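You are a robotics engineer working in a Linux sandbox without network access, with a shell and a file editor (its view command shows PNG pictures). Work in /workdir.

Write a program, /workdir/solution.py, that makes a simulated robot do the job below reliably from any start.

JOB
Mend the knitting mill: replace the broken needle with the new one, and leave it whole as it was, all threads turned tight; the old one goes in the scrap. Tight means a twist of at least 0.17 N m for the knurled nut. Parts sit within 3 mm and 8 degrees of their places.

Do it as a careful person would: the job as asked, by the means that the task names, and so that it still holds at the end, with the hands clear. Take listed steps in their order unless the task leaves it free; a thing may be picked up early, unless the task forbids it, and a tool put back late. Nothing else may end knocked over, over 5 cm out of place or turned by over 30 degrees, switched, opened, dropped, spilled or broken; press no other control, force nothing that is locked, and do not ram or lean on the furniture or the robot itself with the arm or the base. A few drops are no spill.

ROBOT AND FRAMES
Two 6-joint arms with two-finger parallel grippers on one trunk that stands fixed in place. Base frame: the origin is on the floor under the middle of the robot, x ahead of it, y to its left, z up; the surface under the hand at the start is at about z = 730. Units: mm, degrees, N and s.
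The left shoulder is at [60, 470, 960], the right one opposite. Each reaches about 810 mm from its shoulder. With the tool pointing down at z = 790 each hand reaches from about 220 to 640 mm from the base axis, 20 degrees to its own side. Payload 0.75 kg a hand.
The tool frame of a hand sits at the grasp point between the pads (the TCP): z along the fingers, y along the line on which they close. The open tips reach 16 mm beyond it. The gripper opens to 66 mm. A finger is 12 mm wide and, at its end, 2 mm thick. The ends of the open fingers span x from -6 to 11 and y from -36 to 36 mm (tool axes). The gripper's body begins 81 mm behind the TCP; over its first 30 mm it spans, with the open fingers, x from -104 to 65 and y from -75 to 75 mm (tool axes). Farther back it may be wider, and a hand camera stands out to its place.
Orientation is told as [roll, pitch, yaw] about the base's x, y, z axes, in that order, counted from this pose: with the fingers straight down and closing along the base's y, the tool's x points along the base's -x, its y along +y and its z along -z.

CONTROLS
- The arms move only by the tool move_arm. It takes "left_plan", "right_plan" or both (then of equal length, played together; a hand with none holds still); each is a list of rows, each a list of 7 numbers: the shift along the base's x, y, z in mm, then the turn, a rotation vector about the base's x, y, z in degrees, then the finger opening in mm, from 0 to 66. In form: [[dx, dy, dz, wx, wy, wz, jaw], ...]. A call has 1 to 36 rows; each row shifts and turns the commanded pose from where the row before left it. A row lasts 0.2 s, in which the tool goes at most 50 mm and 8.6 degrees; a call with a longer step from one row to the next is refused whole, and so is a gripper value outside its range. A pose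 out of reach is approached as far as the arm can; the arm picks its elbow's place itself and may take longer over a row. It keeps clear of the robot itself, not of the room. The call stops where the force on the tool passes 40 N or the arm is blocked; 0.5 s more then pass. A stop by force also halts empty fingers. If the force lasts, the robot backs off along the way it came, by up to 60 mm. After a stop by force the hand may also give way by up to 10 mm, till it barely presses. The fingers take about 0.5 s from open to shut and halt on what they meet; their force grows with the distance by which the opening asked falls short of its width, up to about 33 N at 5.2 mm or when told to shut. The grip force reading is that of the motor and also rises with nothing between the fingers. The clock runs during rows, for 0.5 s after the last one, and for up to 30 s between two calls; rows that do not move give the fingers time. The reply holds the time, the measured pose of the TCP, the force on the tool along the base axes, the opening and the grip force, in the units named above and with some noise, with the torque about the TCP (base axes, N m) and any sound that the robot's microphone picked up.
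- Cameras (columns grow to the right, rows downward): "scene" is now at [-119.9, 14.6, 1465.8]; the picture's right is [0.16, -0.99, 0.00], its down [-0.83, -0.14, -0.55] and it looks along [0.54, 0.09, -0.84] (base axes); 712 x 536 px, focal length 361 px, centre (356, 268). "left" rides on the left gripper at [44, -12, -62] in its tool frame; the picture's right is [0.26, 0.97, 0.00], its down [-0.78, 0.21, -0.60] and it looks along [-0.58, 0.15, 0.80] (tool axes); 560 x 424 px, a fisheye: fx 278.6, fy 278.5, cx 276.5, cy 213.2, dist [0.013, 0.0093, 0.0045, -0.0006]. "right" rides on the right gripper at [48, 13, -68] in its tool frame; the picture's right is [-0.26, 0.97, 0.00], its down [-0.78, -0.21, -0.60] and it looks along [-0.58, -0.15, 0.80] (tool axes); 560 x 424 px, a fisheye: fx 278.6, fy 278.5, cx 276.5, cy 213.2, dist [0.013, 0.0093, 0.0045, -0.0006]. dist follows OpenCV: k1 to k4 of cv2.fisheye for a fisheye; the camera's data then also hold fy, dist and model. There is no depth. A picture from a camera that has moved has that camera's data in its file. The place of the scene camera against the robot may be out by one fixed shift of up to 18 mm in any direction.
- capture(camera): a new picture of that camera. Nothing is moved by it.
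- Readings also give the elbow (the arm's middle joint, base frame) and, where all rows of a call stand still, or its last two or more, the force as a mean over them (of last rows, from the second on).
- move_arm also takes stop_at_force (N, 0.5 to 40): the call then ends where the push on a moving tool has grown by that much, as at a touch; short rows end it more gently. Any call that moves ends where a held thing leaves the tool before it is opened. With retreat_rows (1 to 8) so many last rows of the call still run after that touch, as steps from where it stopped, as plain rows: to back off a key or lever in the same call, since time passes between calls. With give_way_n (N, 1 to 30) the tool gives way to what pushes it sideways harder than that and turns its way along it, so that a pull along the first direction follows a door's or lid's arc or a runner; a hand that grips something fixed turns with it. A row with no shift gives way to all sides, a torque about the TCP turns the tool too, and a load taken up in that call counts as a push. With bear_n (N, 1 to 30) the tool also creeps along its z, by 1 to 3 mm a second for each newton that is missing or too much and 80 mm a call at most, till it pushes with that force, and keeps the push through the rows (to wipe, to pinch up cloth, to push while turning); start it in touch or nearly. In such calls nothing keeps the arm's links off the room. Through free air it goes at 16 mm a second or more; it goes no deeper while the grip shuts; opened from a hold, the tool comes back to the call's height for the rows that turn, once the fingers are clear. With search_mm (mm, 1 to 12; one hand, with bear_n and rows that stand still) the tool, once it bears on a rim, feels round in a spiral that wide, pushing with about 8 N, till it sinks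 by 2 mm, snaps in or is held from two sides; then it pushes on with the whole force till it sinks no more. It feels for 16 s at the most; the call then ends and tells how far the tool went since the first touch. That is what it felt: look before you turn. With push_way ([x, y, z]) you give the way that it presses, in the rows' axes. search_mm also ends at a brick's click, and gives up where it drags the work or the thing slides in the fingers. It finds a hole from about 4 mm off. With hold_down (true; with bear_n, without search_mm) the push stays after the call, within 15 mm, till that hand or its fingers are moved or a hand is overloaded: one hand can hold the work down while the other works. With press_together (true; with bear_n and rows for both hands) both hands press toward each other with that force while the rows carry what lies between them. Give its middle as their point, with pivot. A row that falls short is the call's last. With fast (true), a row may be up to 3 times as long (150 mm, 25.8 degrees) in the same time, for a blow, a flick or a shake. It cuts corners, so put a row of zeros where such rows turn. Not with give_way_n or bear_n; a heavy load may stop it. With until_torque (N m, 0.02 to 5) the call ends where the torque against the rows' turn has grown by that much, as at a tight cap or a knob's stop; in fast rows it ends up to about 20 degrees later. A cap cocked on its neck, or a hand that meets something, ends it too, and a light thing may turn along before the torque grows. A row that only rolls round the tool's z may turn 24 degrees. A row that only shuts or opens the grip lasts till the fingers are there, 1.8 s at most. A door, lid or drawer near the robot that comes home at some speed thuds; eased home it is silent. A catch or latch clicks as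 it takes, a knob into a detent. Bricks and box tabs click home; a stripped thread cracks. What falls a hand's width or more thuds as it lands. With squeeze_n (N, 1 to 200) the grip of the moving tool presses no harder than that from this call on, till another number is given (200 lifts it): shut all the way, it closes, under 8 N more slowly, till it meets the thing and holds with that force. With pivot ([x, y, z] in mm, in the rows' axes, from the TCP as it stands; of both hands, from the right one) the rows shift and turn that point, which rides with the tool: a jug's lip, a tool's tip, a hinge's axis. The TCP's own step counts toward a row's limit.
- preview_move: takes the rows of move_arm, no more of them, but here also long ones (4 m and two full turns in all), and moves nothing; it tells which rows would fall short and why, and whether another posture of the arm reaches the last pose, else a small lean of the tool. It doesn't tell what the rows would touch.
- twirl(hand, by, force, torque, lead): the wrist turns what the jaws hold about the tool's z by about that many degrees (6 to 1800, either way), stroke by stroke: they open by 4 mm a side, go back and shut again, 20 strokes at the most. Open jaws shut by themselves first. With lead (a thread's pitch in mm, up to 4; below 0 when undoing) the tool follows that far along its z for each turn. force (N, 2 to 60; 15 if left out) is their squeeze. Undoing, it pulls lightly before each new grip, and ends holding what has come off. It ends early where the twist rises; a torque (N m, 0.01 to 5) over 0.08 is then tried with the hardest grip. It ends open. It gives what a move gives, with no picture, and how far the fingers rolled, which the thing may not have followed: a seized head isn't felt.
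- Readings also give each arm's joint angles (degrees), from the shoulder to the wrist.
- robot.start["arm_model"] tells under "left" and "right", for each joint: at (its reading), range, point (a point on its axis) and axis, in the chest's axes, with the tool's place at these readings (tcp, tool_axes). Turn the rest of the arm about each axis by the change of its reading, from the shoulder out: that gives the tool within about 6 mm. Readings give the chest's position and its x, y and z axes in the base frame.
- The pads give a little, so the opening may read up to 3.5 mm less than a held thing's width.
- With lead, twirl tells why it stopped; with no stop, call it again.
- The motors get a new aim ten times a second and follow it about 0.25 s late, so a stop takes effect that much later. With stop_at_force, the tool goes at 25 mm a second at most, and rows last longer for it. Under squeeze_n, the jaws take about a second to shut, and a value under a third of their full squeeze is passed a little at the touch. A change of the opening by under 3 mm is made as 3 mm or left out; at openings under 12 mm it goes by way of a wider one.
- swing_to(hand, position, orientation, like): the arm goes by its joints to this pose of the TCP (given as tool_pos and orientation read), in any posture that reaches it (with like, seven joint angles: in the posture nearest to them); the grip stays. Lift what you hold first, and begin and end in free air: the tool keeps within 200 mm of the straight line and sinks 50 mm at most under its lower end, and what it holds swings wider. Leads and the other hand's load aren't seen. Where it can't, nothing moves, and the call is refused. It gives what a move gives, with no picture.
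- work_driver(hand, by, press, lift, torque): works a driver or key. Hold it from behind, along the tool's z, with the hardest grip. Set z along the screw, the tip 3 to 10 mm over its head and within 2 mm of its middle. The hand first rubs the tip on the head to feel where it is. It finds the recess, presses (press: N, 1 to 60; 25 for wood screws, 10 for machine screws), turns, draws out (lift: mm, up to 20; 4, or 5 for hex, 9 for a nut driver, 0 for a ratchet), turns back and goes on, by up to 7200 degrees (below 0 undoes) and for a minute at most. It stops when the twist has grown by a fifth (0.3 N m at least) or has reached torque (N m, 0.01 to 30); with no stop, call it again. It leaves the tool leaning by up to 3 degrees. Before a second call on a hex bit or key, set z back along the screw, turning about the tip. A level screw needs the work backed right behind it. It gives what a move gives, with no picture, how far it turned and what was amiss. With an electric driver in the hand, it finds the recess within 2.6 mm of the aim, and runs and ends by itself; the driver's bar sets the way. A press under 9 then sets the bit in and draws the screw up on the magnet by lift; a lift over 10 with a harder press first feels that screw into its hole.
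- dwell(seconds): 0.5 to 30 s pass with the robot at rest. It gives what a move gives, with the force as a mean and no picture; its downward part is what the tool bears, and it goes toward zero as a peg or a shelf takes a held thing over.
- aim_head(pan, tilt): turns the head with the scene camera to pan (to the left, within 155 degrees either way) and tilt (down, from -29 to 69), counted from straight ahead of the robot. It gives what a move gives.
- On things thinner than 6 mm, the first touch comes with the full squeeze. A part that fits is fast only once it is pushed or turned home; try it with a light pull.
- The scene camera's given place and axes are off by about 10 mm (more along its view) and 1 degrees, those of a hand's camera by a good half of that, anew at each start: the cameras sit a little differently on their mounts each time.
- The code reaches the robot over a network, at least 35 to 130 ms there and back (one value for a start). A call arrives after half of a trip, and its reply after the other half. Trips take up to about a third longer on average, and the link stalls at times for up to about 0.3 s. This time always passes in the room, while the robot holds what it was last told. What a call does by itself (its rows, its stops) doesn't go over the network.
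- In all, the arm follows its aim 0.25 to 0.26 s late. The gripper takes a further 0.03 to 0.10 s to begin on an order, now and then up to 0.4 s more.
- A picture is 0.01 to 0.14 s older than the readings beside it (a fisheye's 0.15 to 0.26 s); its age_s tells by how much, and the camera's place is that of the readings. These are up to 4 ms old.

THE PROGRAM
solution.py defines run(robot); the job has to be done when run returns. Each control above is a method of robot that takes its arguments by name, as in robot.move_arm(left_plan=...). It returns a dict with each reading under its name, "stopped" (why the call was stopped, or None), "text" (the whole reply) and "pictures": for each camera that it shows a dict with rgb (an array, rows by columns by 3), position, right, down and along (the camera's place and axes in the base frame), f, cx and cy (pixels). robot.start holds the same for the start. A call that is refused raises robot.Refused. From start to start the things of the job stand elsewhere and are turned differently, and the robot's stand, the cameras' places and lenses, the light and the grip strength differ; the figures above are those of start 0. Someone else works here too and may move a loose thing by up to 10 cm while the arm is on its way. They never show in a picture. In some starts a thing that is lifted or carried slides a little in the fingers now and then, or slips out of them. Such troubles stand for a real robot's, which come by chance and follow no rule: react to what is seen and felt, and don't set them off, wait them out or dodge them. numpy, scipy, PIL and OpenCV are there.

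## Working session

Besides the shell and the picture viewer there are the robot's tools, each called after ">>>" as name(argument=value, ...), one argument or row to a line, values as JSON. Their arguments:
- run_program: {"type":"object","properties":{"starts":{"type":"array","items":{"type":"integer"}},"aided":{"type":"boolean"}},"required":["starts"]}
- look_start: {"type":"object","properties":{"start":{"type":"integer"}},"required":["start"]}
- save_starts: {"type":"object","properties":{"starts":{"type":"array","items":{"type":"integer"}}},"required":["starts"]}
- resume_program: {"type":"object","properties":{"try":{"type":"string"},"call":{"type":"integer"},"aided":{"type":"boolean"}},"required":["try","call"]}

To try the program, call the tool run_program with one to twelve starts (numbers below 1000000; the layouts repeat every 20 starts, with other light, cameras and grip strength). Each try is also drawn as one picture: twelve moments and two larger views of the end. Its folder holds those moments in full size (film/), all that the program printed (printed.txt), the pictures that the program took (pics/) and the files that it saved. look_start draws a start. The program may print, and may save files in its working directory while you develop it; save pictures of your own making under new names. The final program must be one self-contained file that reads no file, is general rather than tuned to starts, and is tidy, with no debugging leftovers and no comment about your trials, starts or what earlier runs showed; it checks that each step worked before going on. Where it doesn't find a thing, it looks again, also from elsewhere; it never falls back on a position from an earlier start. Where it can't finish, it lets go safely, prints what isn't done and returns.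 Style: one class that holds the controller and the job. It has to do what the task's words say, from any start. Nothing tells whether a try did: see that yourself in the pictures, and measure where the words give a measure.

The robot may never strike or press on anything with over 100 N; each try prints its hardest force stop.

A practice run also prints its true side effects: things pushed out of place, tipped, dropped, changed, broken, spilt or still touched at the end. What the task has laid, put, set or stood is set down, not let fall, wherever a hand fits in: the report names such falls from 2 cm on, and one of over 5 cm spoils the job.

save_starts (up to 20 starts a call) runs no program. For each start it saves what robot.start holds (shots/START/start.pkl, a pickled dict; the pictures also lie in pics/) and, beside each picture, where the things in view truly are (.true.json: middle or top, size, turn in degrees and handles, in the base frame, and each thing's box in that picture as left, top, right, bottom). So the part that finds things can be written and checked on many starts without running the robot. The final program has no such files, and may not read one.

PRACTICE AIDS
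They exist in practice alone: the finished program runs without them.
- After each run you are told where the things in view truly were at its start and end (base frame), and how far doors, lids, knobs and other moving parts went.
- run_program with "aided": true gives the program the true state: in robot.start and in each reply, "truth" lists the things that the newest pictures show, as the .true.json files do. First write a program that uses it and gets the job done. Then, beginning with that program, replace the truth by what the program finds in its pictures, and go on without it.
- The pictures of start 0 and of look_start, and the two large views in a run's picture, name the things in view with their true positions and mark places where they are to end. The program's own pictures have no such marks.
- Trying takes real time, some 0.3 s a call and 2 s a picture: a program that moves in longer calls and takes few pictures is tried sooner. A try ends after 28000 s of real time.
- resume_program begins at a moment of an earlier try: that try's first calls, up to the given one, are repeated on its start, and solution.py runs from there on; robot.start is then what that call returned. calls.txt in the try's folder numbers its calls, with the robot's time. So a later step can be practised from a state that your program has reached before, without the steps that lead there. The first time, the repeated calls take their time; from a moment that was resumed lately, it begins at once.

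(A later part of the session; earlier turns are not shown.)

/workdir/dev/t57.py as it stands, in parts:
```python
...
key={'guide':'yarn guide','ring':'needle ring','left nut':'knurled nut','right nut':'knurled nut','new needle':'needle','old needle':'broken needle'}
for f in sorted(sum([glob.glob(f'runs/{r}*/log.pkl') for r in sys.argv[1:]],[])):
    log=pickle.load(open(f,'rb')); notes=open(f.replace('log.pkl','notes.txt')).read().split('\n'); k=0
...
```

>>> run_program(
  starts=[200,201,202,205,207,208,209,212,214,215,218,219],
  aided=true,
)

```text
start 200: the program ran to its end; ended at 342 s after 108 calls; force stops 0; side effects: none; picture: runs/035_start200/film.png
truly, at the start (base frame, mm): knitting mill middle [319.0, 18.0, 779.0], turned -95.0 degrees; needle middle [311.0, -35.0, 816.0], turned -95.0 degrees; needle middle [339.0, -30.0, 816.0], turned -65.0 degrees; needle middle [360.0, -12.0, 816.0], turned -35.0 degrees; needle middle [369.0, 14.0, 816.0], turned -5.0 degrees; needle middle [364.0, 42.0, 816.0], turned 25.0 degrees; needle middle [346.0, 63.0, 816.0], turned 55.0 degrees; needle middle [320.0, 72.0, 816.0], turned 85.0 degrees; needle middle [292.0, 67.0, 816.0], turned 115.0 degrees; needle middle [473.0, -269.0, 774.0], turned -82.0 degrees; needle middle [262.0, 23.0, 816.0], turned 175.0 degrees; needle middle [267.0, -5.0, 816.0], turned -155.0 degrees; needle middle [285.0, -26.0, 816.0], turned -125.0 degrees; needle ring middle [315.0, 19.0, 828.0], turned -95.0 degrees; yarn guide middle [397.0, 12.0, 825.0], turned -95.0 degrees; knurled nut middle [323.0, 112.0, 830.0], turned -95.0 degrees
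truly, at the end (base frame, mm): knitting mill middle [322.0, 22.0, 779.0], turned -98.0 degrees; needle middle [312.0, -31.0, 816.0], turned -98.0 degrees; needle middle [339.0, -28.0, 816.0], turned -68.0 degrees; needle middle [361.0, -11.0, 816.0], turned -38.0 degrees; needle middle [372.0, 15.0, 816.0], turned -8.0 degrees; needle middle [368.0, 43.0, 816.0], turned 22.0 degrees; needle middle [352.0, 65.0, 816.0], turned 52.0 degrees; needle middle [326.0, 75.0, 816.0], turned 83.0 degrees; needle middle [298.0, 72.0, 816.0], turned 113.0 degrees; needle middle [473.0, -269.0, 774.0], turned -82.0 degrees; needle middle [265.0, 29.0, 816.0], turned 172.0 degrees; needle middle [269.0, 2.0, 816.0], turned -157.0 degrees; needle middle [286.0, -20.0, 816.0], turned -127.0 degrees; needle ring middle [319.0, 22.0, 828.0], turned -98.0 degrees; yarn guide middle [469.0, -16.0, 738.0], turned -137.0 degrees; knurled nut middle [331.0, 115.0, 830.0], turned -98.0 degrees
DROP turn_guide_aside guide lift [421.   1. 846.]
turn_guide_aside: the guide isn't between the fingers
turn_guide_aside: there is no room on the table for the guide
turn_guide_aside: there is no room on the table for the guide
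turn_guide_aside: there is no room on the table for the guide
turn_guide_aside: there is no room on the table for the guide
turn_guide_aside: there is no room on the table for the guide
turn_guide_aside: there is no room on the table for the guide
turn_guide_aside: there is no room on the table for the guide
Not done: turn guide aside (guide)
Not done: undo nut (left nut)
Not done: undo nut (right nut)
Not done: take ring off (ring)
Not done: scrap needle (old needle)
Not done: fit needle (new needle)
Not done: fit ring (ring)
Not done: do up nut (left nut)
Not done: do up nut (right nut)
Not done: fit guide (guide)

start 201: the program ran to its end; ended at 1743 s after 797 calls; force stops 0; side effects: mill worn was dropped, not set down; picture: runs/035_start201/film.png
truly, at the start (base frame, mm): knitting mill middle [342.0, 52.0, 779.0], turned -108.0 degrees; needle middle [323.0, 1.0, 816.0], turned -108.0 degrees; needle middle [351.0, 0.0, 816.0], turned -78.0 degrees; needle middle [375.0, 13.0, 816.0], turned -48.0 degrees; needle middle [390.0, 37.0, 816.0], turned -18.0 degrees; needle middle [392.0, 65.0, 816.0], turned 12.0 degrees; needle middle [379.0, 89.0, 816.0], turned 42.0 degrees; needle middle [355.0, 104.0, 816.0], turned 72.0 degrees; needle middle [327.0, 106.0, 816.0], turned 102.0 degrees; needle middle [475.0, -201.0, 774.0], turned -118.0 degrees; needle middle [287.0, 69.0, 816.0], turned 162.0 degrees; needle middle [286.0, 41.0, 816.0], turned -168.0 degrees; needle middle [299.0, 16.0, 816.0], turned -138.0 degrees; needle ring middle [339.0, 53.0, 828.0], turned -108.0 degrees; yarn guide middle [417.0, 28.0, 825.0], turned -108.0 degrees; knurled nut middle [367.0, 143.0, 830.0], turned -108.0 degrees
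truly, at the end (base frame, mm): knitting mill middle [343.0, 56.0, 779.0], turned -105.0 degrees; needle middle [326.0, 5.0, 816.0], turned -105.0 degrees; needle middle [354.0, 5.0, 816.0], turned -75.0 degrees; needle middle [378.0, 19.0, 816.0], turned -45.0 degrees; needle middle [392.0, 43.0, 816.0], turned -15.0 degrees; needle middle [392.0, 71.0, 816.0], turned 15.0 degrees; needle middle [378.0, 95.0, 816.0], turned 45.0 degrees; needle middle [354.0, 109.0, 816.0], turned 75.0 degrees; needle middle [326.0, 109.0, 816.0], turned 105.0 degrees; needle middle [302.0, 95.0, 816.0], turned 135.0 degrees; needle middle [288.0, 71.0, 816.0], turned 165.0 degrees; needle middle [288.0, 44.0, 816.0], turned -165.0 degrees; needle middle [302.0, 19.0, 816.0], turned -135.0 degrees; needle ring middle [340.0, 57.0, 828.0], turned -105.0 degrees; yarn guide middle [439.0, 47.0, 826.0], turned 165.0 degrees; knurled nut middle [365.0, 148.0, 830.0], turned 14.0 degrees
DROP undo_nut right nut mid [369. -68. 864.]
undo_nut: the right arm was stopped on its way
undo_nut: the right nut isn't to be found
DROP scrap_needle old needle end [474. 262. 787.]
scrap_needle: the left arm was stopped on its way
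do_up_nut: there is no room on the table for the right nut
do_up_nut: the right nut isn't to be found
do_up_nut: the right nut isn't to be found
do_up_nut: the right nut isn't to be found
do_up_nut: the right nut isn't to be found
do_up_nut: the right nut isn't to be found
do_up_nut: the right nut isn't to be found
do_up_nut: the right nut isn't to be found
Not done: do up nut (right nut)
Not done: fit guide (guide)

start 202: the program ran to its end; ended at 1066 s after 536 calls; force stops 0; side effects: none; picture: runs/035_start202/film.png
truly, at the start (base frame, mm): knitting mill middle [287.0, -87.0, 779.0], turned -39.0 degrees; needle middle [327.0, -124.0, 816.0], turned -39.0 degrees; needle middle [338.0, -98.0, 816.0], turned -9.0 degrees; needle middle [336.0, -70.0, 816.0], turned 21.0 degrees; needle middle [320.0, -48.0, 816.0], turned 51.0 degrees; needle middle [294.0, -36.0, 816.0], turned 81.0 degrees; needle middle [266.0, -39.0, 816.0], turned 111.0 degrees; needle middle [244.0, -55.0, 816.0], turned 141.0 degrees; needle middle [232.0, -80.0, 816.0], turned 171.0 degrees; needle middle [507.0, -274.0, 774.0], turned -101.0 degrees; needle middle [251.0, -131.0, 816.0], turned -129.0 degrees; needle middle [276.0, -143.0, 816.0], turned -99.0 degrees; needle middle [304.0, -140.0, 816.0], turned -69.0 degrees; needle ring middle [285.0, -89.0, 828.0], turned -39.0 degrees; yarn guide middle [337.0, -26.0, 825.0], turned -39.0 degrees; knurled nut middle [213.0, -30.0, 830.0], turned -39.0 degrees
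truly, at the end (base frame, mm): knitting mill middle [261.0, -82.0, 779.0], turned -48.0 degrees; needle middle [294.0, -124.0, 816.0], turned -48.0 degrees; needle middle [310.0, -100.0, 816.0], turned -18.0 degrees; needle middle [311.0, -73.0, 816.0], turned 12.0 degrees; needle middle [298.0, -47.0, 816.0], turned 42.0 degrees; needle middle [274.0, -32.0, 816.0], turned 72.0 degrees; needle middle [246.0, -31.0, 816.0], turned 102.0 degrees; needle middle [222.0, -44.0, 816.0], turned 132.0 degrees; needle middle [207.0, -67.0, 816.0], turned 162.0 degrees; needle middle [206.0, -95.0, 816.0], turned -168.0 degrees; needle middle [218.0, -120.0, 816.0], turned -138.0 degrees; needle middle [242.0, -135.0, 816.0], turned -108.0 degrees; needle middle [270.0, -136.0, 816.0], turned -78.0 degrees; needle ring middle [258.0, -82.0, 828.0], turned -48.0 degrees; yarn guide middle [342.0, -30.0, 826.0], turned 42.0 degrees; knurled nut middle [195.0, -14.0, 830.0], turned -150.0 degrees
DROP take_ring_off ring mid [ 368. -233.  849.]
take_ring_off: the right arm was stopped on its way
DROP do_up_nut right nut mid [ 398. -194.  878.]
do_up_nut: the right arm was stopped on its way
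do_up_nut: the right nut isn't where it was
do_up_nut: the right nut isn't where it was
do_up_nut: the right nut isn't where it was
do_up_nut: the right nut isn't where it was
do_up_nut: the right nut isn't where it was
do_up_nut: the right nut isn't where it was
do_up_nut: the right nut isn't where it was
Not done: do up nut (right nut)
Not done: fit guide (guide)

start 205: the program ran to its end; ended at 1091 s after 488 calls; force stops 0; side effects: mill nut1 on the floor; picture: runs/035_start205/film.png
truly, at the start (base frame, mm): knitting mill middle [310.0, -34.0, 779.0], turned -97.0 degrees; needle middle [299.0, -87.0, 816.0], turned -97.0 degrees; needle middle [327.0, -84.0, 816.0], turned -67.0 degrees; needle middle [349.0, -67.0, 816.0], turned -37.0 degrees; needle middle [360.0, -41.0, 816.0], turned -7.0 degrees; needle middle [356.0, -13.0, 816.0], turned 23.0 degrees; needle middle [339.0, 9.0, 816.0], turned 53.0 degrees; needle middle [314.0, 20.0, 816.0], turned 83.0 degrees; needle middle [286.0, 16.0, 816.0], turned 113.0 degrees; needle middle [482.0, -296.0, 774.0], turned -83.0 degrees; needle middle [253.0, -27.0, 816.0], turned 173.0 degrees; needle middle [257.0, -55.0, 816.0], turned -157.0 degrees; needle middle [274.0, -77.0, 816.0], turned -127.0 degrees; needle ring middle [307.0, -34.0, 828.0], turned -97.0 degrees; yarn guide middle [387.0, -44.0, 825.0], turned -97.0 degrees; knurled nut middle [319.0, 59.0, 830.0], turned -97.0 degrees
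truly, at the end (base frame, mm): knitting mill middle [311.0, -33.0, 779.0], turned -99.0 degrees; needle middle [300.0, -85.0, 816.0], turned -99.0 degrees; needle middle [327.0, -82.0, 816.0], turned -69.0 degrees; needle middle [350.0, -66.0, 816.0], turned -39.0 degrees; needle middle [361.0, -40.0, 816.0], turned -9.0 degrees; needle middle [358.0, -13.0, 816.0], turned 21.0 degrees; needle middle [341.0, 10.0, 816.0], turned 51.0 degrees; needle middle [315.0, 21.0, 816.0], turned 82.0 degrees; needle middle [288.0, 18.0, 816.0], turned 112.0 degrees; needle middle [482.0, -296.0, 774.0], turned -83.0 degrees; needle middle [254.0, -24.0, 816.0], turned 172.0 degrees; needle middle [257.0, -52.0, 816.0], turned -158.0 degrees; needle middle [274.0, -74.0, 816.0], turned -128.0 degrees; needle ring middle [307.0, -32.0, 828.0], turned -99.0 degrees; yarn guide middle [406.0, -31.0, 826.0], turned 171.0 degrees; knurled nut middle [390.0, 390.0, 741.0], turned 69.0 degrees
DROP undo_nut right nut lift [ 290. -137.  854.]
undo_nut: the right nut isn't between the fingers
undo_nut: the right nut isn't to be found
undo_nut: the right nut isn't to be found
undo_nut: the right nut isn't to be found
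undo_nut: the right nut isn't to be found
undo_nut: the right nut isn't to be found
undo_nut: the right nut isn't to be found
undo_nut: the right nut isn't to be found
Not done: undo nut (right nut)
Not done: take ring off (ring)
Not done: scrap needle (old needle)
Not done: fit needle (new needle)
Not done: fit ring (ring)
Not done: do up nut (left nut)
Not done: do up nut (right nut)
Not done: fit guide (guide)

start 207: the program ran to its end; ended at 1497 s after 716 calls; force stops 1, the hardest at 46 N; side effects: none; picture: runs/035_start207/film.png
truly, at the start (base frame, mm): knitting mill middle [372.0, -77.0, 779.0], turned -85.0 degrees; needle middle [373.0, -132.0, 816.0], turned -85.0 degrees; needle middle [399.0, -122.0, 816.0], turned -55.0 degrees; needle middle [417.0, -100.0, 816.0], turned -25.0 degrees; needle middle [422.0, -73.0, 816.0], turned 5.0 degrees; needle middle [413.0, -47.0, 816.0], turned 35.0 degrees; needle middle [391.0, -29.0, 816.0], turned 65.0 degrees; needle middle [364.0, -24.0, 816.0], turned 95.0 degrees; needle middle [337.0, -34.0, 816.0], turned 125.0 degrees; needle middle [478.0, -307.0, 774.0], turned -95.0 degrees; needle middle [315.0, -82.0, 816.0], turned -175.0 degrees; needle middle [324.0, -109.0, 816.0], turned -145.0 degrees; needle middle [346.0, -127.0, 816.0], turned -115.0 degrees; needle ring middle [368.0, -78.0, 828.0], turned -85.0 degrees; yarn guide middle [450.0, -71.0, 825.0], turned -85.0 degrees; knurled nut middle [360.0, 16.0, 830.0], turned -85.0 degrees
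truly, at the end (base frame, mm): knitting mill middle [380.0, -76.0, 779.0], turned -81.0 degrees; needle middle [385.0, -129.0, 816.0], turned -81.0 degrees; needle middle [411.0, -118.0, 816.0], turned -51.0 degrees; needle middle [419.0, -42.0, 816.0], turned 39.0 degrees; needle middle [369.0, -23.0, 816.0], turned 99.0 degrees; needle middle [343.0, -34.0, 816.0], turned 128.0 degrees; needle middle [327.0, -57.0, 816.0], turned 159.0 degrees; needle middle [324.0, -85.0, 816.0], turned -172.0 degrees; needle middle [335.0, -110.0, 816.0], turned -141.0 degrees; needle middle [358.0, -127.0, 816.0], turned -111.0 degrees; needle ring middle [376.0, -78.0, 828.0], turned -81.0 degrees; yarn guide middle [477.0, -78.0, 826.0], turned 9.0 degrees; knurled nut middle [769.0, 177.0, 740.0], turned 117.0 degrees; knurled nut middle [346.0, -255.0, 741.0], turned 11.0 degrees; broken needle middle [409.0, 175.0, 742.0], turned -132.0 degrees; mill scrap top [410.0, 177.0, 734.0], turned -92.0 degrees
turn_guide_aside: the guide won't come
DROP fit_needle new needle mid [ 452. -232.  898.]
fit_needle: the right arm was stopped on its way
fit_needle: the new needle isn't where it was
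DROP fit_ring ring end [376. -78. 868.]
fit_ring: the right arm was stopped on its way
DROP do_up_nut left nut mid [469. 228. 836.]
do_up_nut: the left arm was stopped on its way
do_up_nut: the left nut isn't to be found
do_up_nut: the left nut isn't to be found
do_up_nut: the left nut isn't to be found
do_up_nut: the left nut isn't to be found
do_up_nut: the left nut isn't to be found
do_up_nut: the left nut isn't to be found
do_up_nut: the left nut isn't to be found
Not done: do up nut (left nut)
Not done: do up nut (right nut)
Not done: fit guide (guide)

start 208: the program ran to its end; ended at 1168 s after 550 calls; force stops 0; side effects: none; picture: runs/035_start208/film.png
truly, at the start (base frame, mm): knitting mill middle [330.0, 10.0, 779.0], turned -63.0 degrees; needle middle [352.0, -39.0, 816.0], turned -63.0 degrees; needle middle [373.0, -21.0, 816.0], turned -33.0 degrees; needle middle [381.0, 6.0, 816.0], turned -3.0 degrees; needle middle [375.0, 33.0, 816.0], turned 27.0 degrees; needle middle [357.0, 54.0, 816.0], turned 57.0 degrees; needle middle [330.0, 63.0, 816.0], turned 87.0 degrees; needle middle [303.0, 57.0, 816.0], turned 117.0 degrees; needle middle [282.0, 38.0, 816.0], turned 147.0 degrees; needle middle [453.0, -194.0, 774.0], turned -89.0 degrees; needle middle [279.0, -16.0, 816.0], turned -153.0 degrees; needle middle [298.0, -37.0, 816.0], turned -123.0 degrees; needle middle [324.0, -45.0, 816.0], turned -93.0 degrees; needle ring middle [327.0, 9.0, 828.0], turned -63.0 degrees; yarn guide middle [400.0, 46.0, 825.0], turned -63.0 degrees; knurled nut middle [285.0, 92.0, 830.0], turned -63.0 degrees
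truly, at the end (base frame, mm): knitting mill middle [325.0, 16.0, 779.0], turned -54.0 degrees; needle middle [353.0, -30.0, 816.0], turned -54.0 degrees; needle middle [371.0, -9.0, 816.0], turned -24.0 degrees; needle middle [375.0, 19.0, 816.0], turned 6.0 degrees; needle middle [366.0, 45.0, 816.0], turned 35.0 degrees; needle middle [344.0, 63.0, 816.0], turned 64.0 degrees; needle middle [316.0, 67.0, 816.0], turned 96.0 degrees; needle middle [291.0, 57.0, 816.0], turned 126.0 degrees; needle middle [273.0, 36.0, 816.0], turned 156.0 degrees; needle middle [268.0, 9.0, 816.0], turned -174.0 degrees; needle middle [278.0, -18.0, 816.0], turned -144.0 degrees; needle middle [300.0, -35.0, 816.0], turned -114.0 degrees; needle middle [327.0, -40.0, 816.0], turned -84.0 degrees; needle ring middle [475.0, 189.0, 761.0], turned 125.0 degrees; yarn guide middle [411.0, 58.0, 826.0], turned 36.0 degrees; knurled nut middle [334.0, 179.0, 741.0], turned 65.0 degrees
DROP take_ring_off ring mid [ 557.  333. 1064.]
take_ring_off: the left arm was stopped on its way
DROP fit_ring ring mid [ 486.  195. 1041.]
fit_ring: the left arm was stopped on its way
fit_ring: the ring isn't to be found
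fit_ring: the ring isn't to be found
fit_ring: the ring isn't to be found
fit_ring: the ring isn't to be found
fit_ring: the ring isn't to be found
fit_ring: the ring isn't to be found
fit_ring: the ring isn't to be found
Not done: fit ring (ring)
Not done: do up nut (left nut)
Not done: do up nut (right nut)
Not done: fit guide (guide)

start 209: the program ran to its end; ended at 876 s after 439 calls; force stops 1, the hardest at 40 N; side effects: none; picture: runs/035_start209/film.png
truly, at the start (base frame, mm): knitting mill middle [390.0, -6.0, 779.0], turned -75.0 degrees; needle middle [401.0, -59.0, 816.0], turned -75.0 degrees; needle middle [425.0, -45.0, 816.0], turned -45.0 degrees; needle middle [439.0, -21.0, 816.0], turned -15.0 degrees; needle middle [439.0, 7.0, 816.0], turned 15.0 degrees; needle middle [425.0, 31.0, 816.0], turned 45.0 degrees; needle middle [401.0, 45.0, 816.0], turned 75.0 degrees; needle middle [373.0, 45.0, 816.0], turned 105.0 degrees; needle middle [349.0, 31.0, 816.0], turned 135.0 degrees; needle middle [477.0, -222.0, 774.0], turned -79.0 degrees; needle middle [335.0, -21.0, 816.0], turned -165.0 degrees; needle middle [348.0, -45.0, 816.0], turned -135.0 degrees; needle middle [373.0, -59.0, 816.0], turned -105.0 degrees; needle ring middle [387.0, -7.0, 828.0], turned -75.0 degrees; yarn guide middle [466.0, 14.0, 825.0], turned -75.0 degrees; knurled nut middle [363.0, 84.0, 830.0], turned -75.0 degrees
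truly, at the end (base frame, mm): knitting mill middle [392.0, -4.0, 779.0], turned -73.0 degrees; needle middle [404.0, -57.0, 816.0], turned -74.0 degrees; needle middle [428.0, -42.0, 816.0], turned -44.0 degrees; needle middle [441.0, -18.0, 816.0], turned -14.0 degrees; needle middle [440.0, 10.0, 816.0], turned 17.0 degrees; needle middle [426.0, 34.0, 816.0], turned 47.0 degrees; needle middle [401.0, 47.0, 816.0], turned 77.0 degrees; needle middle [374.0, 46.0, 816.0], turned 107.0 degrees; needle middle [350.0, 32.0, 816.0], turned 137.0 degrees; needle middle [336.0, 8.0, 816.0], turned 167.0 degrees; needle middle [337.0, -21.0, 816.0], turned -163.0 degrees; needle middle [352.0, -44.0, 816.0], turned -133.0 degrees; needle middle [376.0, -57.0, 816.0], turned -104.0 degrees; needle ring middle [390.0, -6.0, 828.0], turned -74.0 degrees; yarn guide middle [478.0, 39.0, 826.0], turned -164.0 degrees; knurled nut middle [354.0, -344.0, 740.0], turned 155.0 degrees
DROP undo_nut left nut mid [370.  95. 892.]
undo_nut: the left arm was stopped on its way
DROP fit_ring ring end [390.  -3. 865.]
fit_ring: the right arm was stopped on its way
do_up_nut: there is no room on the table for the left nut
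do_up_nut: there is no room on the table for the left nut
do_up_nut: there is no room on the table for the left nut
do_up_nut: there is no room on the table for the left nut
do_up_nut: there is no room on the table for the left nut
do_up_nut: there is no room on the table for the left nut
do_up_nut: the left nut isn't where it was
do_up_nut: the left nut isn't where it was
Not done: do up nut (left nut)
Not done: do up nut (right nut)
Not done: fit guide (guide)

start 212: the program ran to its end; ended at 579 s after 298 calls; force stops 0; side effects: none; picture: runs/035_start212/film.png
truly, at the start (base frame, mm): knitting mill middle [317.0, 43.0, 779.0], turned -89.0 degrees; needle middle [315.0, -11.0, 816.0], turned -89.0 degrees; needle middle [341.0, -4.0, 816.0], turned -59.0 degrees; needle middle [361.0, 16.0, 816.0], turned -29.0 degrees; needle middle [368.0, 43.0, 816.0], turned 1.0 degrees; needle middle [360.0, 70.0, 816.0], turned 31.0 degrees; needle middle [340.0, 90.0, 816.0], turned 61.0 degrees; needle middle [313.0, 97.0, 816.0], turned 91.0 degrees; needle middle [286.0, 89.0, 816.0], turned 121.0 degrees; needle middle [447.0, -171.0, 774.0], turned -80.0 degrees; needle middle [260.0, 42.0, 816.0], turned -179.0 degrees; needle middle [267.0, 15.0, 816.0], turned -149.0 degrees; needle middle [287.0, -4.0, 816.0], turned -119.0 degrees; needle ring middle [314.0, 43.0, 828.0], turned -89.0 degrees; yarn guide middle [395.0, 44.0, 825.0], turned -89.0 degrees; knurled nut middle [313.0, 137.0, 830.0], turned -89.0 degrees
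truly, at the end (base frame, mm): knitting mill middle [319.0, 46.0, 779.0], turned -85.0 degrees; needle middle [321.0, -8.0, 816.0], turned -85.0 degrees; needle middle [347.0, 1.0, 816.0], turned -55.0 degrees; needle middle [365.0, 23.0, 816.0], turned -25.0 degrees; needle middle [370.0, 50.0, 816.0], turned 5.0 degrees; needle middle [339.0, 95.0, 816.0], turned 65.0 degrees; needle middle [312.0, 99.0, 816.0], turned 95.0 degrees; needle middle [286.0, 90.0, 816.0], turned 125.0 degrees; needle middle [251.0, 54.0, 816.0], turned -62.0 degrees; needle middle [262.0, 41.0, 816.0], turned -175.0 degrees; needle middle [272.0, 15.0, 816.0], turned -145.0 degrees; needle middle [293.0, -3.0, 816.0], turned -115.0 degrees; needle ring middle [548.0, 434.0, 744.0], turned -29.0 degrees; yarn guide middle [412.0, 70.0, 826.0], turned -175.0 degrees; knurled nut middle [494.0, 305.0, 741.0], turned 37.0 degrees; knurled nut middle [343.0, -220.0, 741.0], turned 33.0 degrees
DROP turn_guide_aside guide lift [408.  44. 839.]
turn_guide_aside: the guide isn't between the fingers
DROP undo_nut left nut mid [486. 309. 782.]
undo_nut: the left arm was stopped on its way
DROP fit_needle new needle end [266.  70. 824.]
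fit_needle: the right arm was stopped on its way
fit_needle: the right hand can't reach
fit_needle: the right hand can't reach
fit_needle: the right hand can't reach
fit_needle: the right hand can't reach
fit_needle: the right hand can't reach
fit_needle: the right hand can't reach
fit_needle: the right hand can't reach
leave: the right hand can't reach
Not done: fit needle (new needle)
Not done: fit ring (ring)
Not done: do up nut (left nut)
Not done: do up nut (right nut)
Not done: fit guide (guide)

start 214: the program ran to its end; ended at 956 s after 525 calls; force stops 0; side effects: none; picture: runs/035_start214/film.png
truly, at the start (base frame, mm): knitting mill middle [303.0, 33.0, 779.0], turned -67.0 degrees; needle middle [321.0, -18.0, 816.0], turned -67.0 degrees; needle middle [343.0, -1.0, 816.0], turned -37.0 degrees; needle middle [354.0, 25.0, 816.0], turned -7.0 degrees; needle middle [350.0, 53.0, 816.0], turned 23.0 degrees; needle middle [333.0, 75.0, 816.0], turned 53.0 degrees; needle middle [307.0, 85.0, 816.0], turned 83.0 degrees; needle middle [279.0, 81.0, 816.0], turned 113.0 degrees; needle middle [257.0, 64.0, 816.0], turned 143.0 degrees; needle middle [520.0, -283.0, 774.0], turned -94.0 degrees; needle middle [250.0, 11.0, 816.0], turned -157.0 degrees; needle middle [268.0, -11.0, 816.0], turned -127.0 degrees; needle middle [293.0, -22.0, 816.0], turned -97.0 degrees; needle ring middle [300.0, 32.0, 828.0], turned -67.0 degrees; yarn guide middle [375.0, 63.0, 825.0], turned -67.0 degrees; knurled nut middle [264.0, 118.0, 830.0], turned -67.0 degrees
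truly, at the end (base frame, mm): knitting mill middle [300.0, 33.0, 779.0], turned -72.0 degrees; needle middle [314.0, -20.0, 816.0], turned -72.0 degrees; needle middle [337.0, -5.0, 816.0], turned -42.0 degrees; needle middle [349.0, 20.0, 816.0], turned -12.0 degrees; needle middle [348.0, 48.0, 816.0], turned 18.0 degrees; needle middle [333.0, 71.0, 816.0], turned 48.0 degrees; needle middle [308.0, 84.0, 816.0], turned 78.0 degrees; needle middle [280.0, 82.0, 816.0], turned 108.0 degrees; needle middle [257.0, 67.0, 816.0], turned 138.0 degrees; needle middle [244.0, 42.0, 816.0], turned 168.0 degrees; needle middle [246.0, 15.0, 816.0], turned -162.0 degrees; needle middle [261.0, -9.0, 816.0], turned -132.0 degrees; needle middle [286.0, -21.0, 816.0], turned -102.0 degrees; needle ring middle [297.0, 31.0, 828.0], turned -72.0 degrees; yarn guide middle [374.0, 57.0, 825.0], turned -72.0 degrees; knurled nut middle [268.0, 121.0, 830.0], turned 9.0 degrees
DROP undo_nut left nut end [500. 318. 754.]
undo_nut: the left arm was stopped on its way
DROP fit_needle new needle mid [348. -37. 868.]
fit_needle: the right arm was stopped on its way
DROP fit_guide guide end [389.  66. 830.]
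fit_guide: the left arm was stopped on its way
The mill is mended.

start 215: the program ran to its end; ended at 1125 s after 551 calls; force stops 0; side effects: mill worn was dropped, not set down; picture: runs/035_start215/film.png
truly, at the start (base frame, mm): knitting mill middle [328.0, -52.0, 779.0], turned -113.0 degrees; needle middle [304.0, -100.0, 816.0], turned -113.0 degrees; needle middle [332.0, -104.0, 816.0], turned -83.0 degrees; needle middle [358.0, -93.0, 816.0], turned -53.0 degrees; needle middle [375.0, -71.0, 816.0], turned -23.0 degrees; needle middle [379.0, -44.0, 816.0], turned 7.0 degrees; needle middle [368.0, -18.0, 816.0], turned 37.0 degrees; needle middle [346.0, -1.0, 816.0], turned 67.0 degrees; needle middle [319.0, 3.0, 816.0], turned 97.0 degrees; needle middle [484.0, -265.0, 774.0], turned -106.0 degrees; needle middle [276.0, -29.0, 816.0], turned 157.0 degrees; needle middle [272.0, -57.0, 816.0], turned -173.0 degrees; needle middle [282.0, -83.0, 816.0], turned -143.0 degrees; needle ring middle [325.0, -50.0, 828.0], turned -113.0 degrees; yarn guide middle [401.0, -82.0, 825.0], turned -113.0 degrees; knurled nut middle [362.0, 36.0, 830.0], turned -113.0 degrees
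truly, at the end (base frame, mm): knitting mill middle [328.0, -53.0, 779.0], turned -114.0 degrees; needle middle [304.0, -101.0, 816.0], turned -114.0 degrees; needle middle [331.0, -105.0, 816.0], turned -84.0 degrees; needle middle [357.0, -95.0, 816.0], turned -54.0 degrees; needle middle [375.0, -73.0, 816.0], turned -24.0 degrees; needle middle [379.0, -46.0, 816.0], turned 6.0 degrees; needle middle [369.0, -20.0, 816.0], turned 36.0 degrees; needle middle [347.0, -2.0, 816.0], turned 66.0 degrees; needle middle [320.0, 2.0, 816.0], turned 96.0 degrees; needle middle [484.0, -265.0, 774.0], turned -106.0 degrees; needle middle [276.0, -30.0, 816.0], turned 156.0 degrees; needle middle [272.0, -57.0, 816.0], turned -174.0 degrees; needle middle [282.0, -83.0, 816.0], turned -144.0 degrees; needle ring middle [354.0, -382.0, 744.0], turned 166.0 degrees; yarn guide middle [422.0, -76.0, 826.0], turned 156.0 degrees; knurled nut middle [318.0, 136.0, 741.0], turned -6.0 degrees
DROP undo_nut right nut end [ 362. -220.  757.]
undo_nut: the right arm was stopped on its way
DROP scrap_needle old needle mid [344.  39. 926.]
scrap_needle: the left arm was stopped on its way
scrap_needle: the old needle isn't to be found
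scrap_needle: the old needle isn't to be found
scrap_needle: the old needle isn't to be found
scrap_needle: the old needle isn't to be found
scrap_needle: the old needle isn't to be found
scrap_needle: the old needle isn't to be found
scrap_needle: the old needle isn't to be found
Not done: scrap needle (old needle)
Not done: fit needle (new needle)
Not done: fit ring (ring)
Not done: do up nut (left nut)
Not done: do up nut (right nut)
Not done: fit guide (guide)

start 218: the program ran to its end; ended at 1084 s after 581 calls; force stops 0; side effects: none; picture: runs/035_start218/film.png
truly, at the start (base frame, mm): knitting mill middle [293.0, -32.0, 779.0], turned -53.0 degrees; needle middle [323.0, -77.0, 816.0], turned -53.0 degrees; needle middle [340.0, -55.0, 816.0], turned -23.0 degrees; needle middle [344.0, -27.0, 816.0], turned 7.0 degrees; needle middle [333.0, -1.0, 816.0], turned 37.0 degrees; needle middle [311.0, 16.0, 816.0], turned 67.0 degrees; needle middle [283.0, 20.0, 816.0], turned 97.0 degrees; needle middle [258.0, 9.0, 816.0], turned 127.0 degrees; needle middle [240.0, -13.0, 816.0], turned 157.0 degrees; needle middle [532.0, -215.0, 774.0], turned -79.0 degrees; needle middle [247.0, -67.0, 816.0], turned -143.0 degrees; needle middle [269.0, -84.0, 816.0], turned -113.0 degrees; needle middle [297.0, -87.0, 816.0], turned -83.0 degrees; needle ring middle [290.0, -34.0, 828.0], turned -53.0 degrees; yarn guide middle [355.0, 15.0, 825.0], turned -53.0 degrees; knurled nut middle [233.0, 41.0, 830.0], turned -53.0 degrees
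truly, at the end (base frame, mm): knitting mill middle [290.0, -31.0, 779.0], turned -55.0 degrees; needle middle [319.0, -77.0, 816.0], turned -54.0 degrees; needle middle [337.0, -55.0, 816.0], turned -25.0 degrees; needle middle [341.0, -28.0, 816.0], turned 6.0 degrees; needle middle [331.0, -2.0, 816.0], turned 35.0 degrees; needle middle [310.0, 16.0, 816.0], turned 65.0 degrees; needle middle [282.0, 20.0, 816.0], turned 96.0 degrees; needle middle [256.0, 11.0, 816.0], turned 126.0 degrees; needle middle [238.0, -11.0, 816.0], turned 155.0 degrees; needle middle [234.0, -38.0, 816.0], turned -174.0 degrees; needle middle [244.0, -64.0, 816.0], turned -144.0 degrees; needle middle [265.0, -82.0, 816.0], turned -114.0 degrees; needle middle [293.0, -87.0, 816.0], turned -85.0 degrees; needle ring middle [288.0, -34.0, 828.0], turned -55.0 degrees; yarn guide middle [354.0, 14.0, 825.0], turned -54.0 degrees; knurled nut middle [233.0, 43.0, 830.0], turned 30.0 degrees
DROP scrap_needle old needle end [492. 235. 787.]
scrap_needle: the left arm was stopped on its way
DROP fit_needle new needle mid [409. -79. 884.]
fit_needle: the right arm was stopped on its way
DROP fit_ring ring lift [341. 159. 756.]
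fit_ring: the ring isn't between the fingers
The mill is mended.

start 219: the program ran to its end; ended at 866 s after 399 calls; force stops 0; side effects: none; picture: runs/035_start219/film.png
truly, at the start (base frame, mm): knitting mill middle [392.0, 88.0, 779.0], turned -118.0 degrees; needle middle [364.0, 42.0, 816.0], turned -118.0 degrees; needle middle [391.0, 35.0, 816.0], turned -88.0 degrees; needle middle [418.0, 44.0, 816.0], turned -58.0 degrees; needle middle [437.0, 64.0, 816.0], turned -28.0 degrees; needle middle [443.0, 91.0, 816.0], turned 2.0 degrees; needle middle [435.0, 118.0, 816.0], turned 32.0 degrees; needle middle [415.0, 137.0, 816.0], turned 62.0 degrees; needle middle [387.0, 143.0, 816.0], turned 92.0 degrees; needle middle [494.0, -178.0, 774.0], turned -91.0 degrees; needle middle [342.0, 115.0, 816.0], turned 152.0 degrees; needle middle [335.0, 87.0, 816.0], turned -178.0 degrees; needle middle [344.0, 61.0, 816.0], turned -148.0 degrees; needle ring middle [389.0, 89.0, 828.0], turned -118.0 degrees; yarn guide middle [461.0, 51.0, 825.0], turned -118.0 degrees; knurled nut middle [433.0, 172.0, 830.0], turned -118.0 degrees
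truly, at the end (base frame, mm): knitting mill middle [391.0, 88.0, 779.0], turned -120.0 degrees; needle middle [362.0, 42.0, 816.0], turned -120.0 degrees; needle middle [389.0, 35.0, 816.0], turned -89.0 degrees; needle middle [416.0, 43.0, 816.0], turned -60.0 degrees; needle middle [436.0, 62.0, 816.0], turned -30.0 degrees; needle middle [443.0, 89.0, 816.0], turned 1.0 degrees; needle middle [435.0, 116.0, 816.0], turned 30.0 degrees; needle middle [415.0, 136.0, 816.0], turned 60.0 degrees; needle middle [388.0, 143.0, 816.0], turned 91.0 degrees; needle middle [361.0, 136.0, 816.0], turned 121.0 degrees; needle middle [342.0, 116.0, 816.0], turned 150.0 degrees; needle middle [335.0, 89.0, 816.0], turned -180.0 degrees; needle middle [342.0, 62.0, 816.0], turned -150.0 degrees; needle ring middle [388.0, 89.0, 828.0], turned -120.0 degrees; yarn guide middle [482.0, 55.0, 826.0], turned 151.0 degrees; knurled nut middle [356.0, -336.0, 740.0], turned 133.0 degrees
DROP fit_needle new needle mid [ 485. -144.  808.]
fit_needle: the right arm was stopped on its way
DROP do_up_nut left nut lift [400. 501. 761.]
do_up_nut: the left nut isn't between the fingers
do_up_nut: the left nut isn't where it was
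do_up_nut: the left nut isn't where it was
do_up_nut: the left nut isn't where it was
do_up_nut: the left nut isn't where it was
do_up_nut: the left nut isn't where it was
do_up_nut: the left nut isn't where it was
do_up_nut: the left nut isn't where it was
Not done: do up nut (left nut)
Not done: do up nut (right nut)
Not done: fit guide (guide)
```

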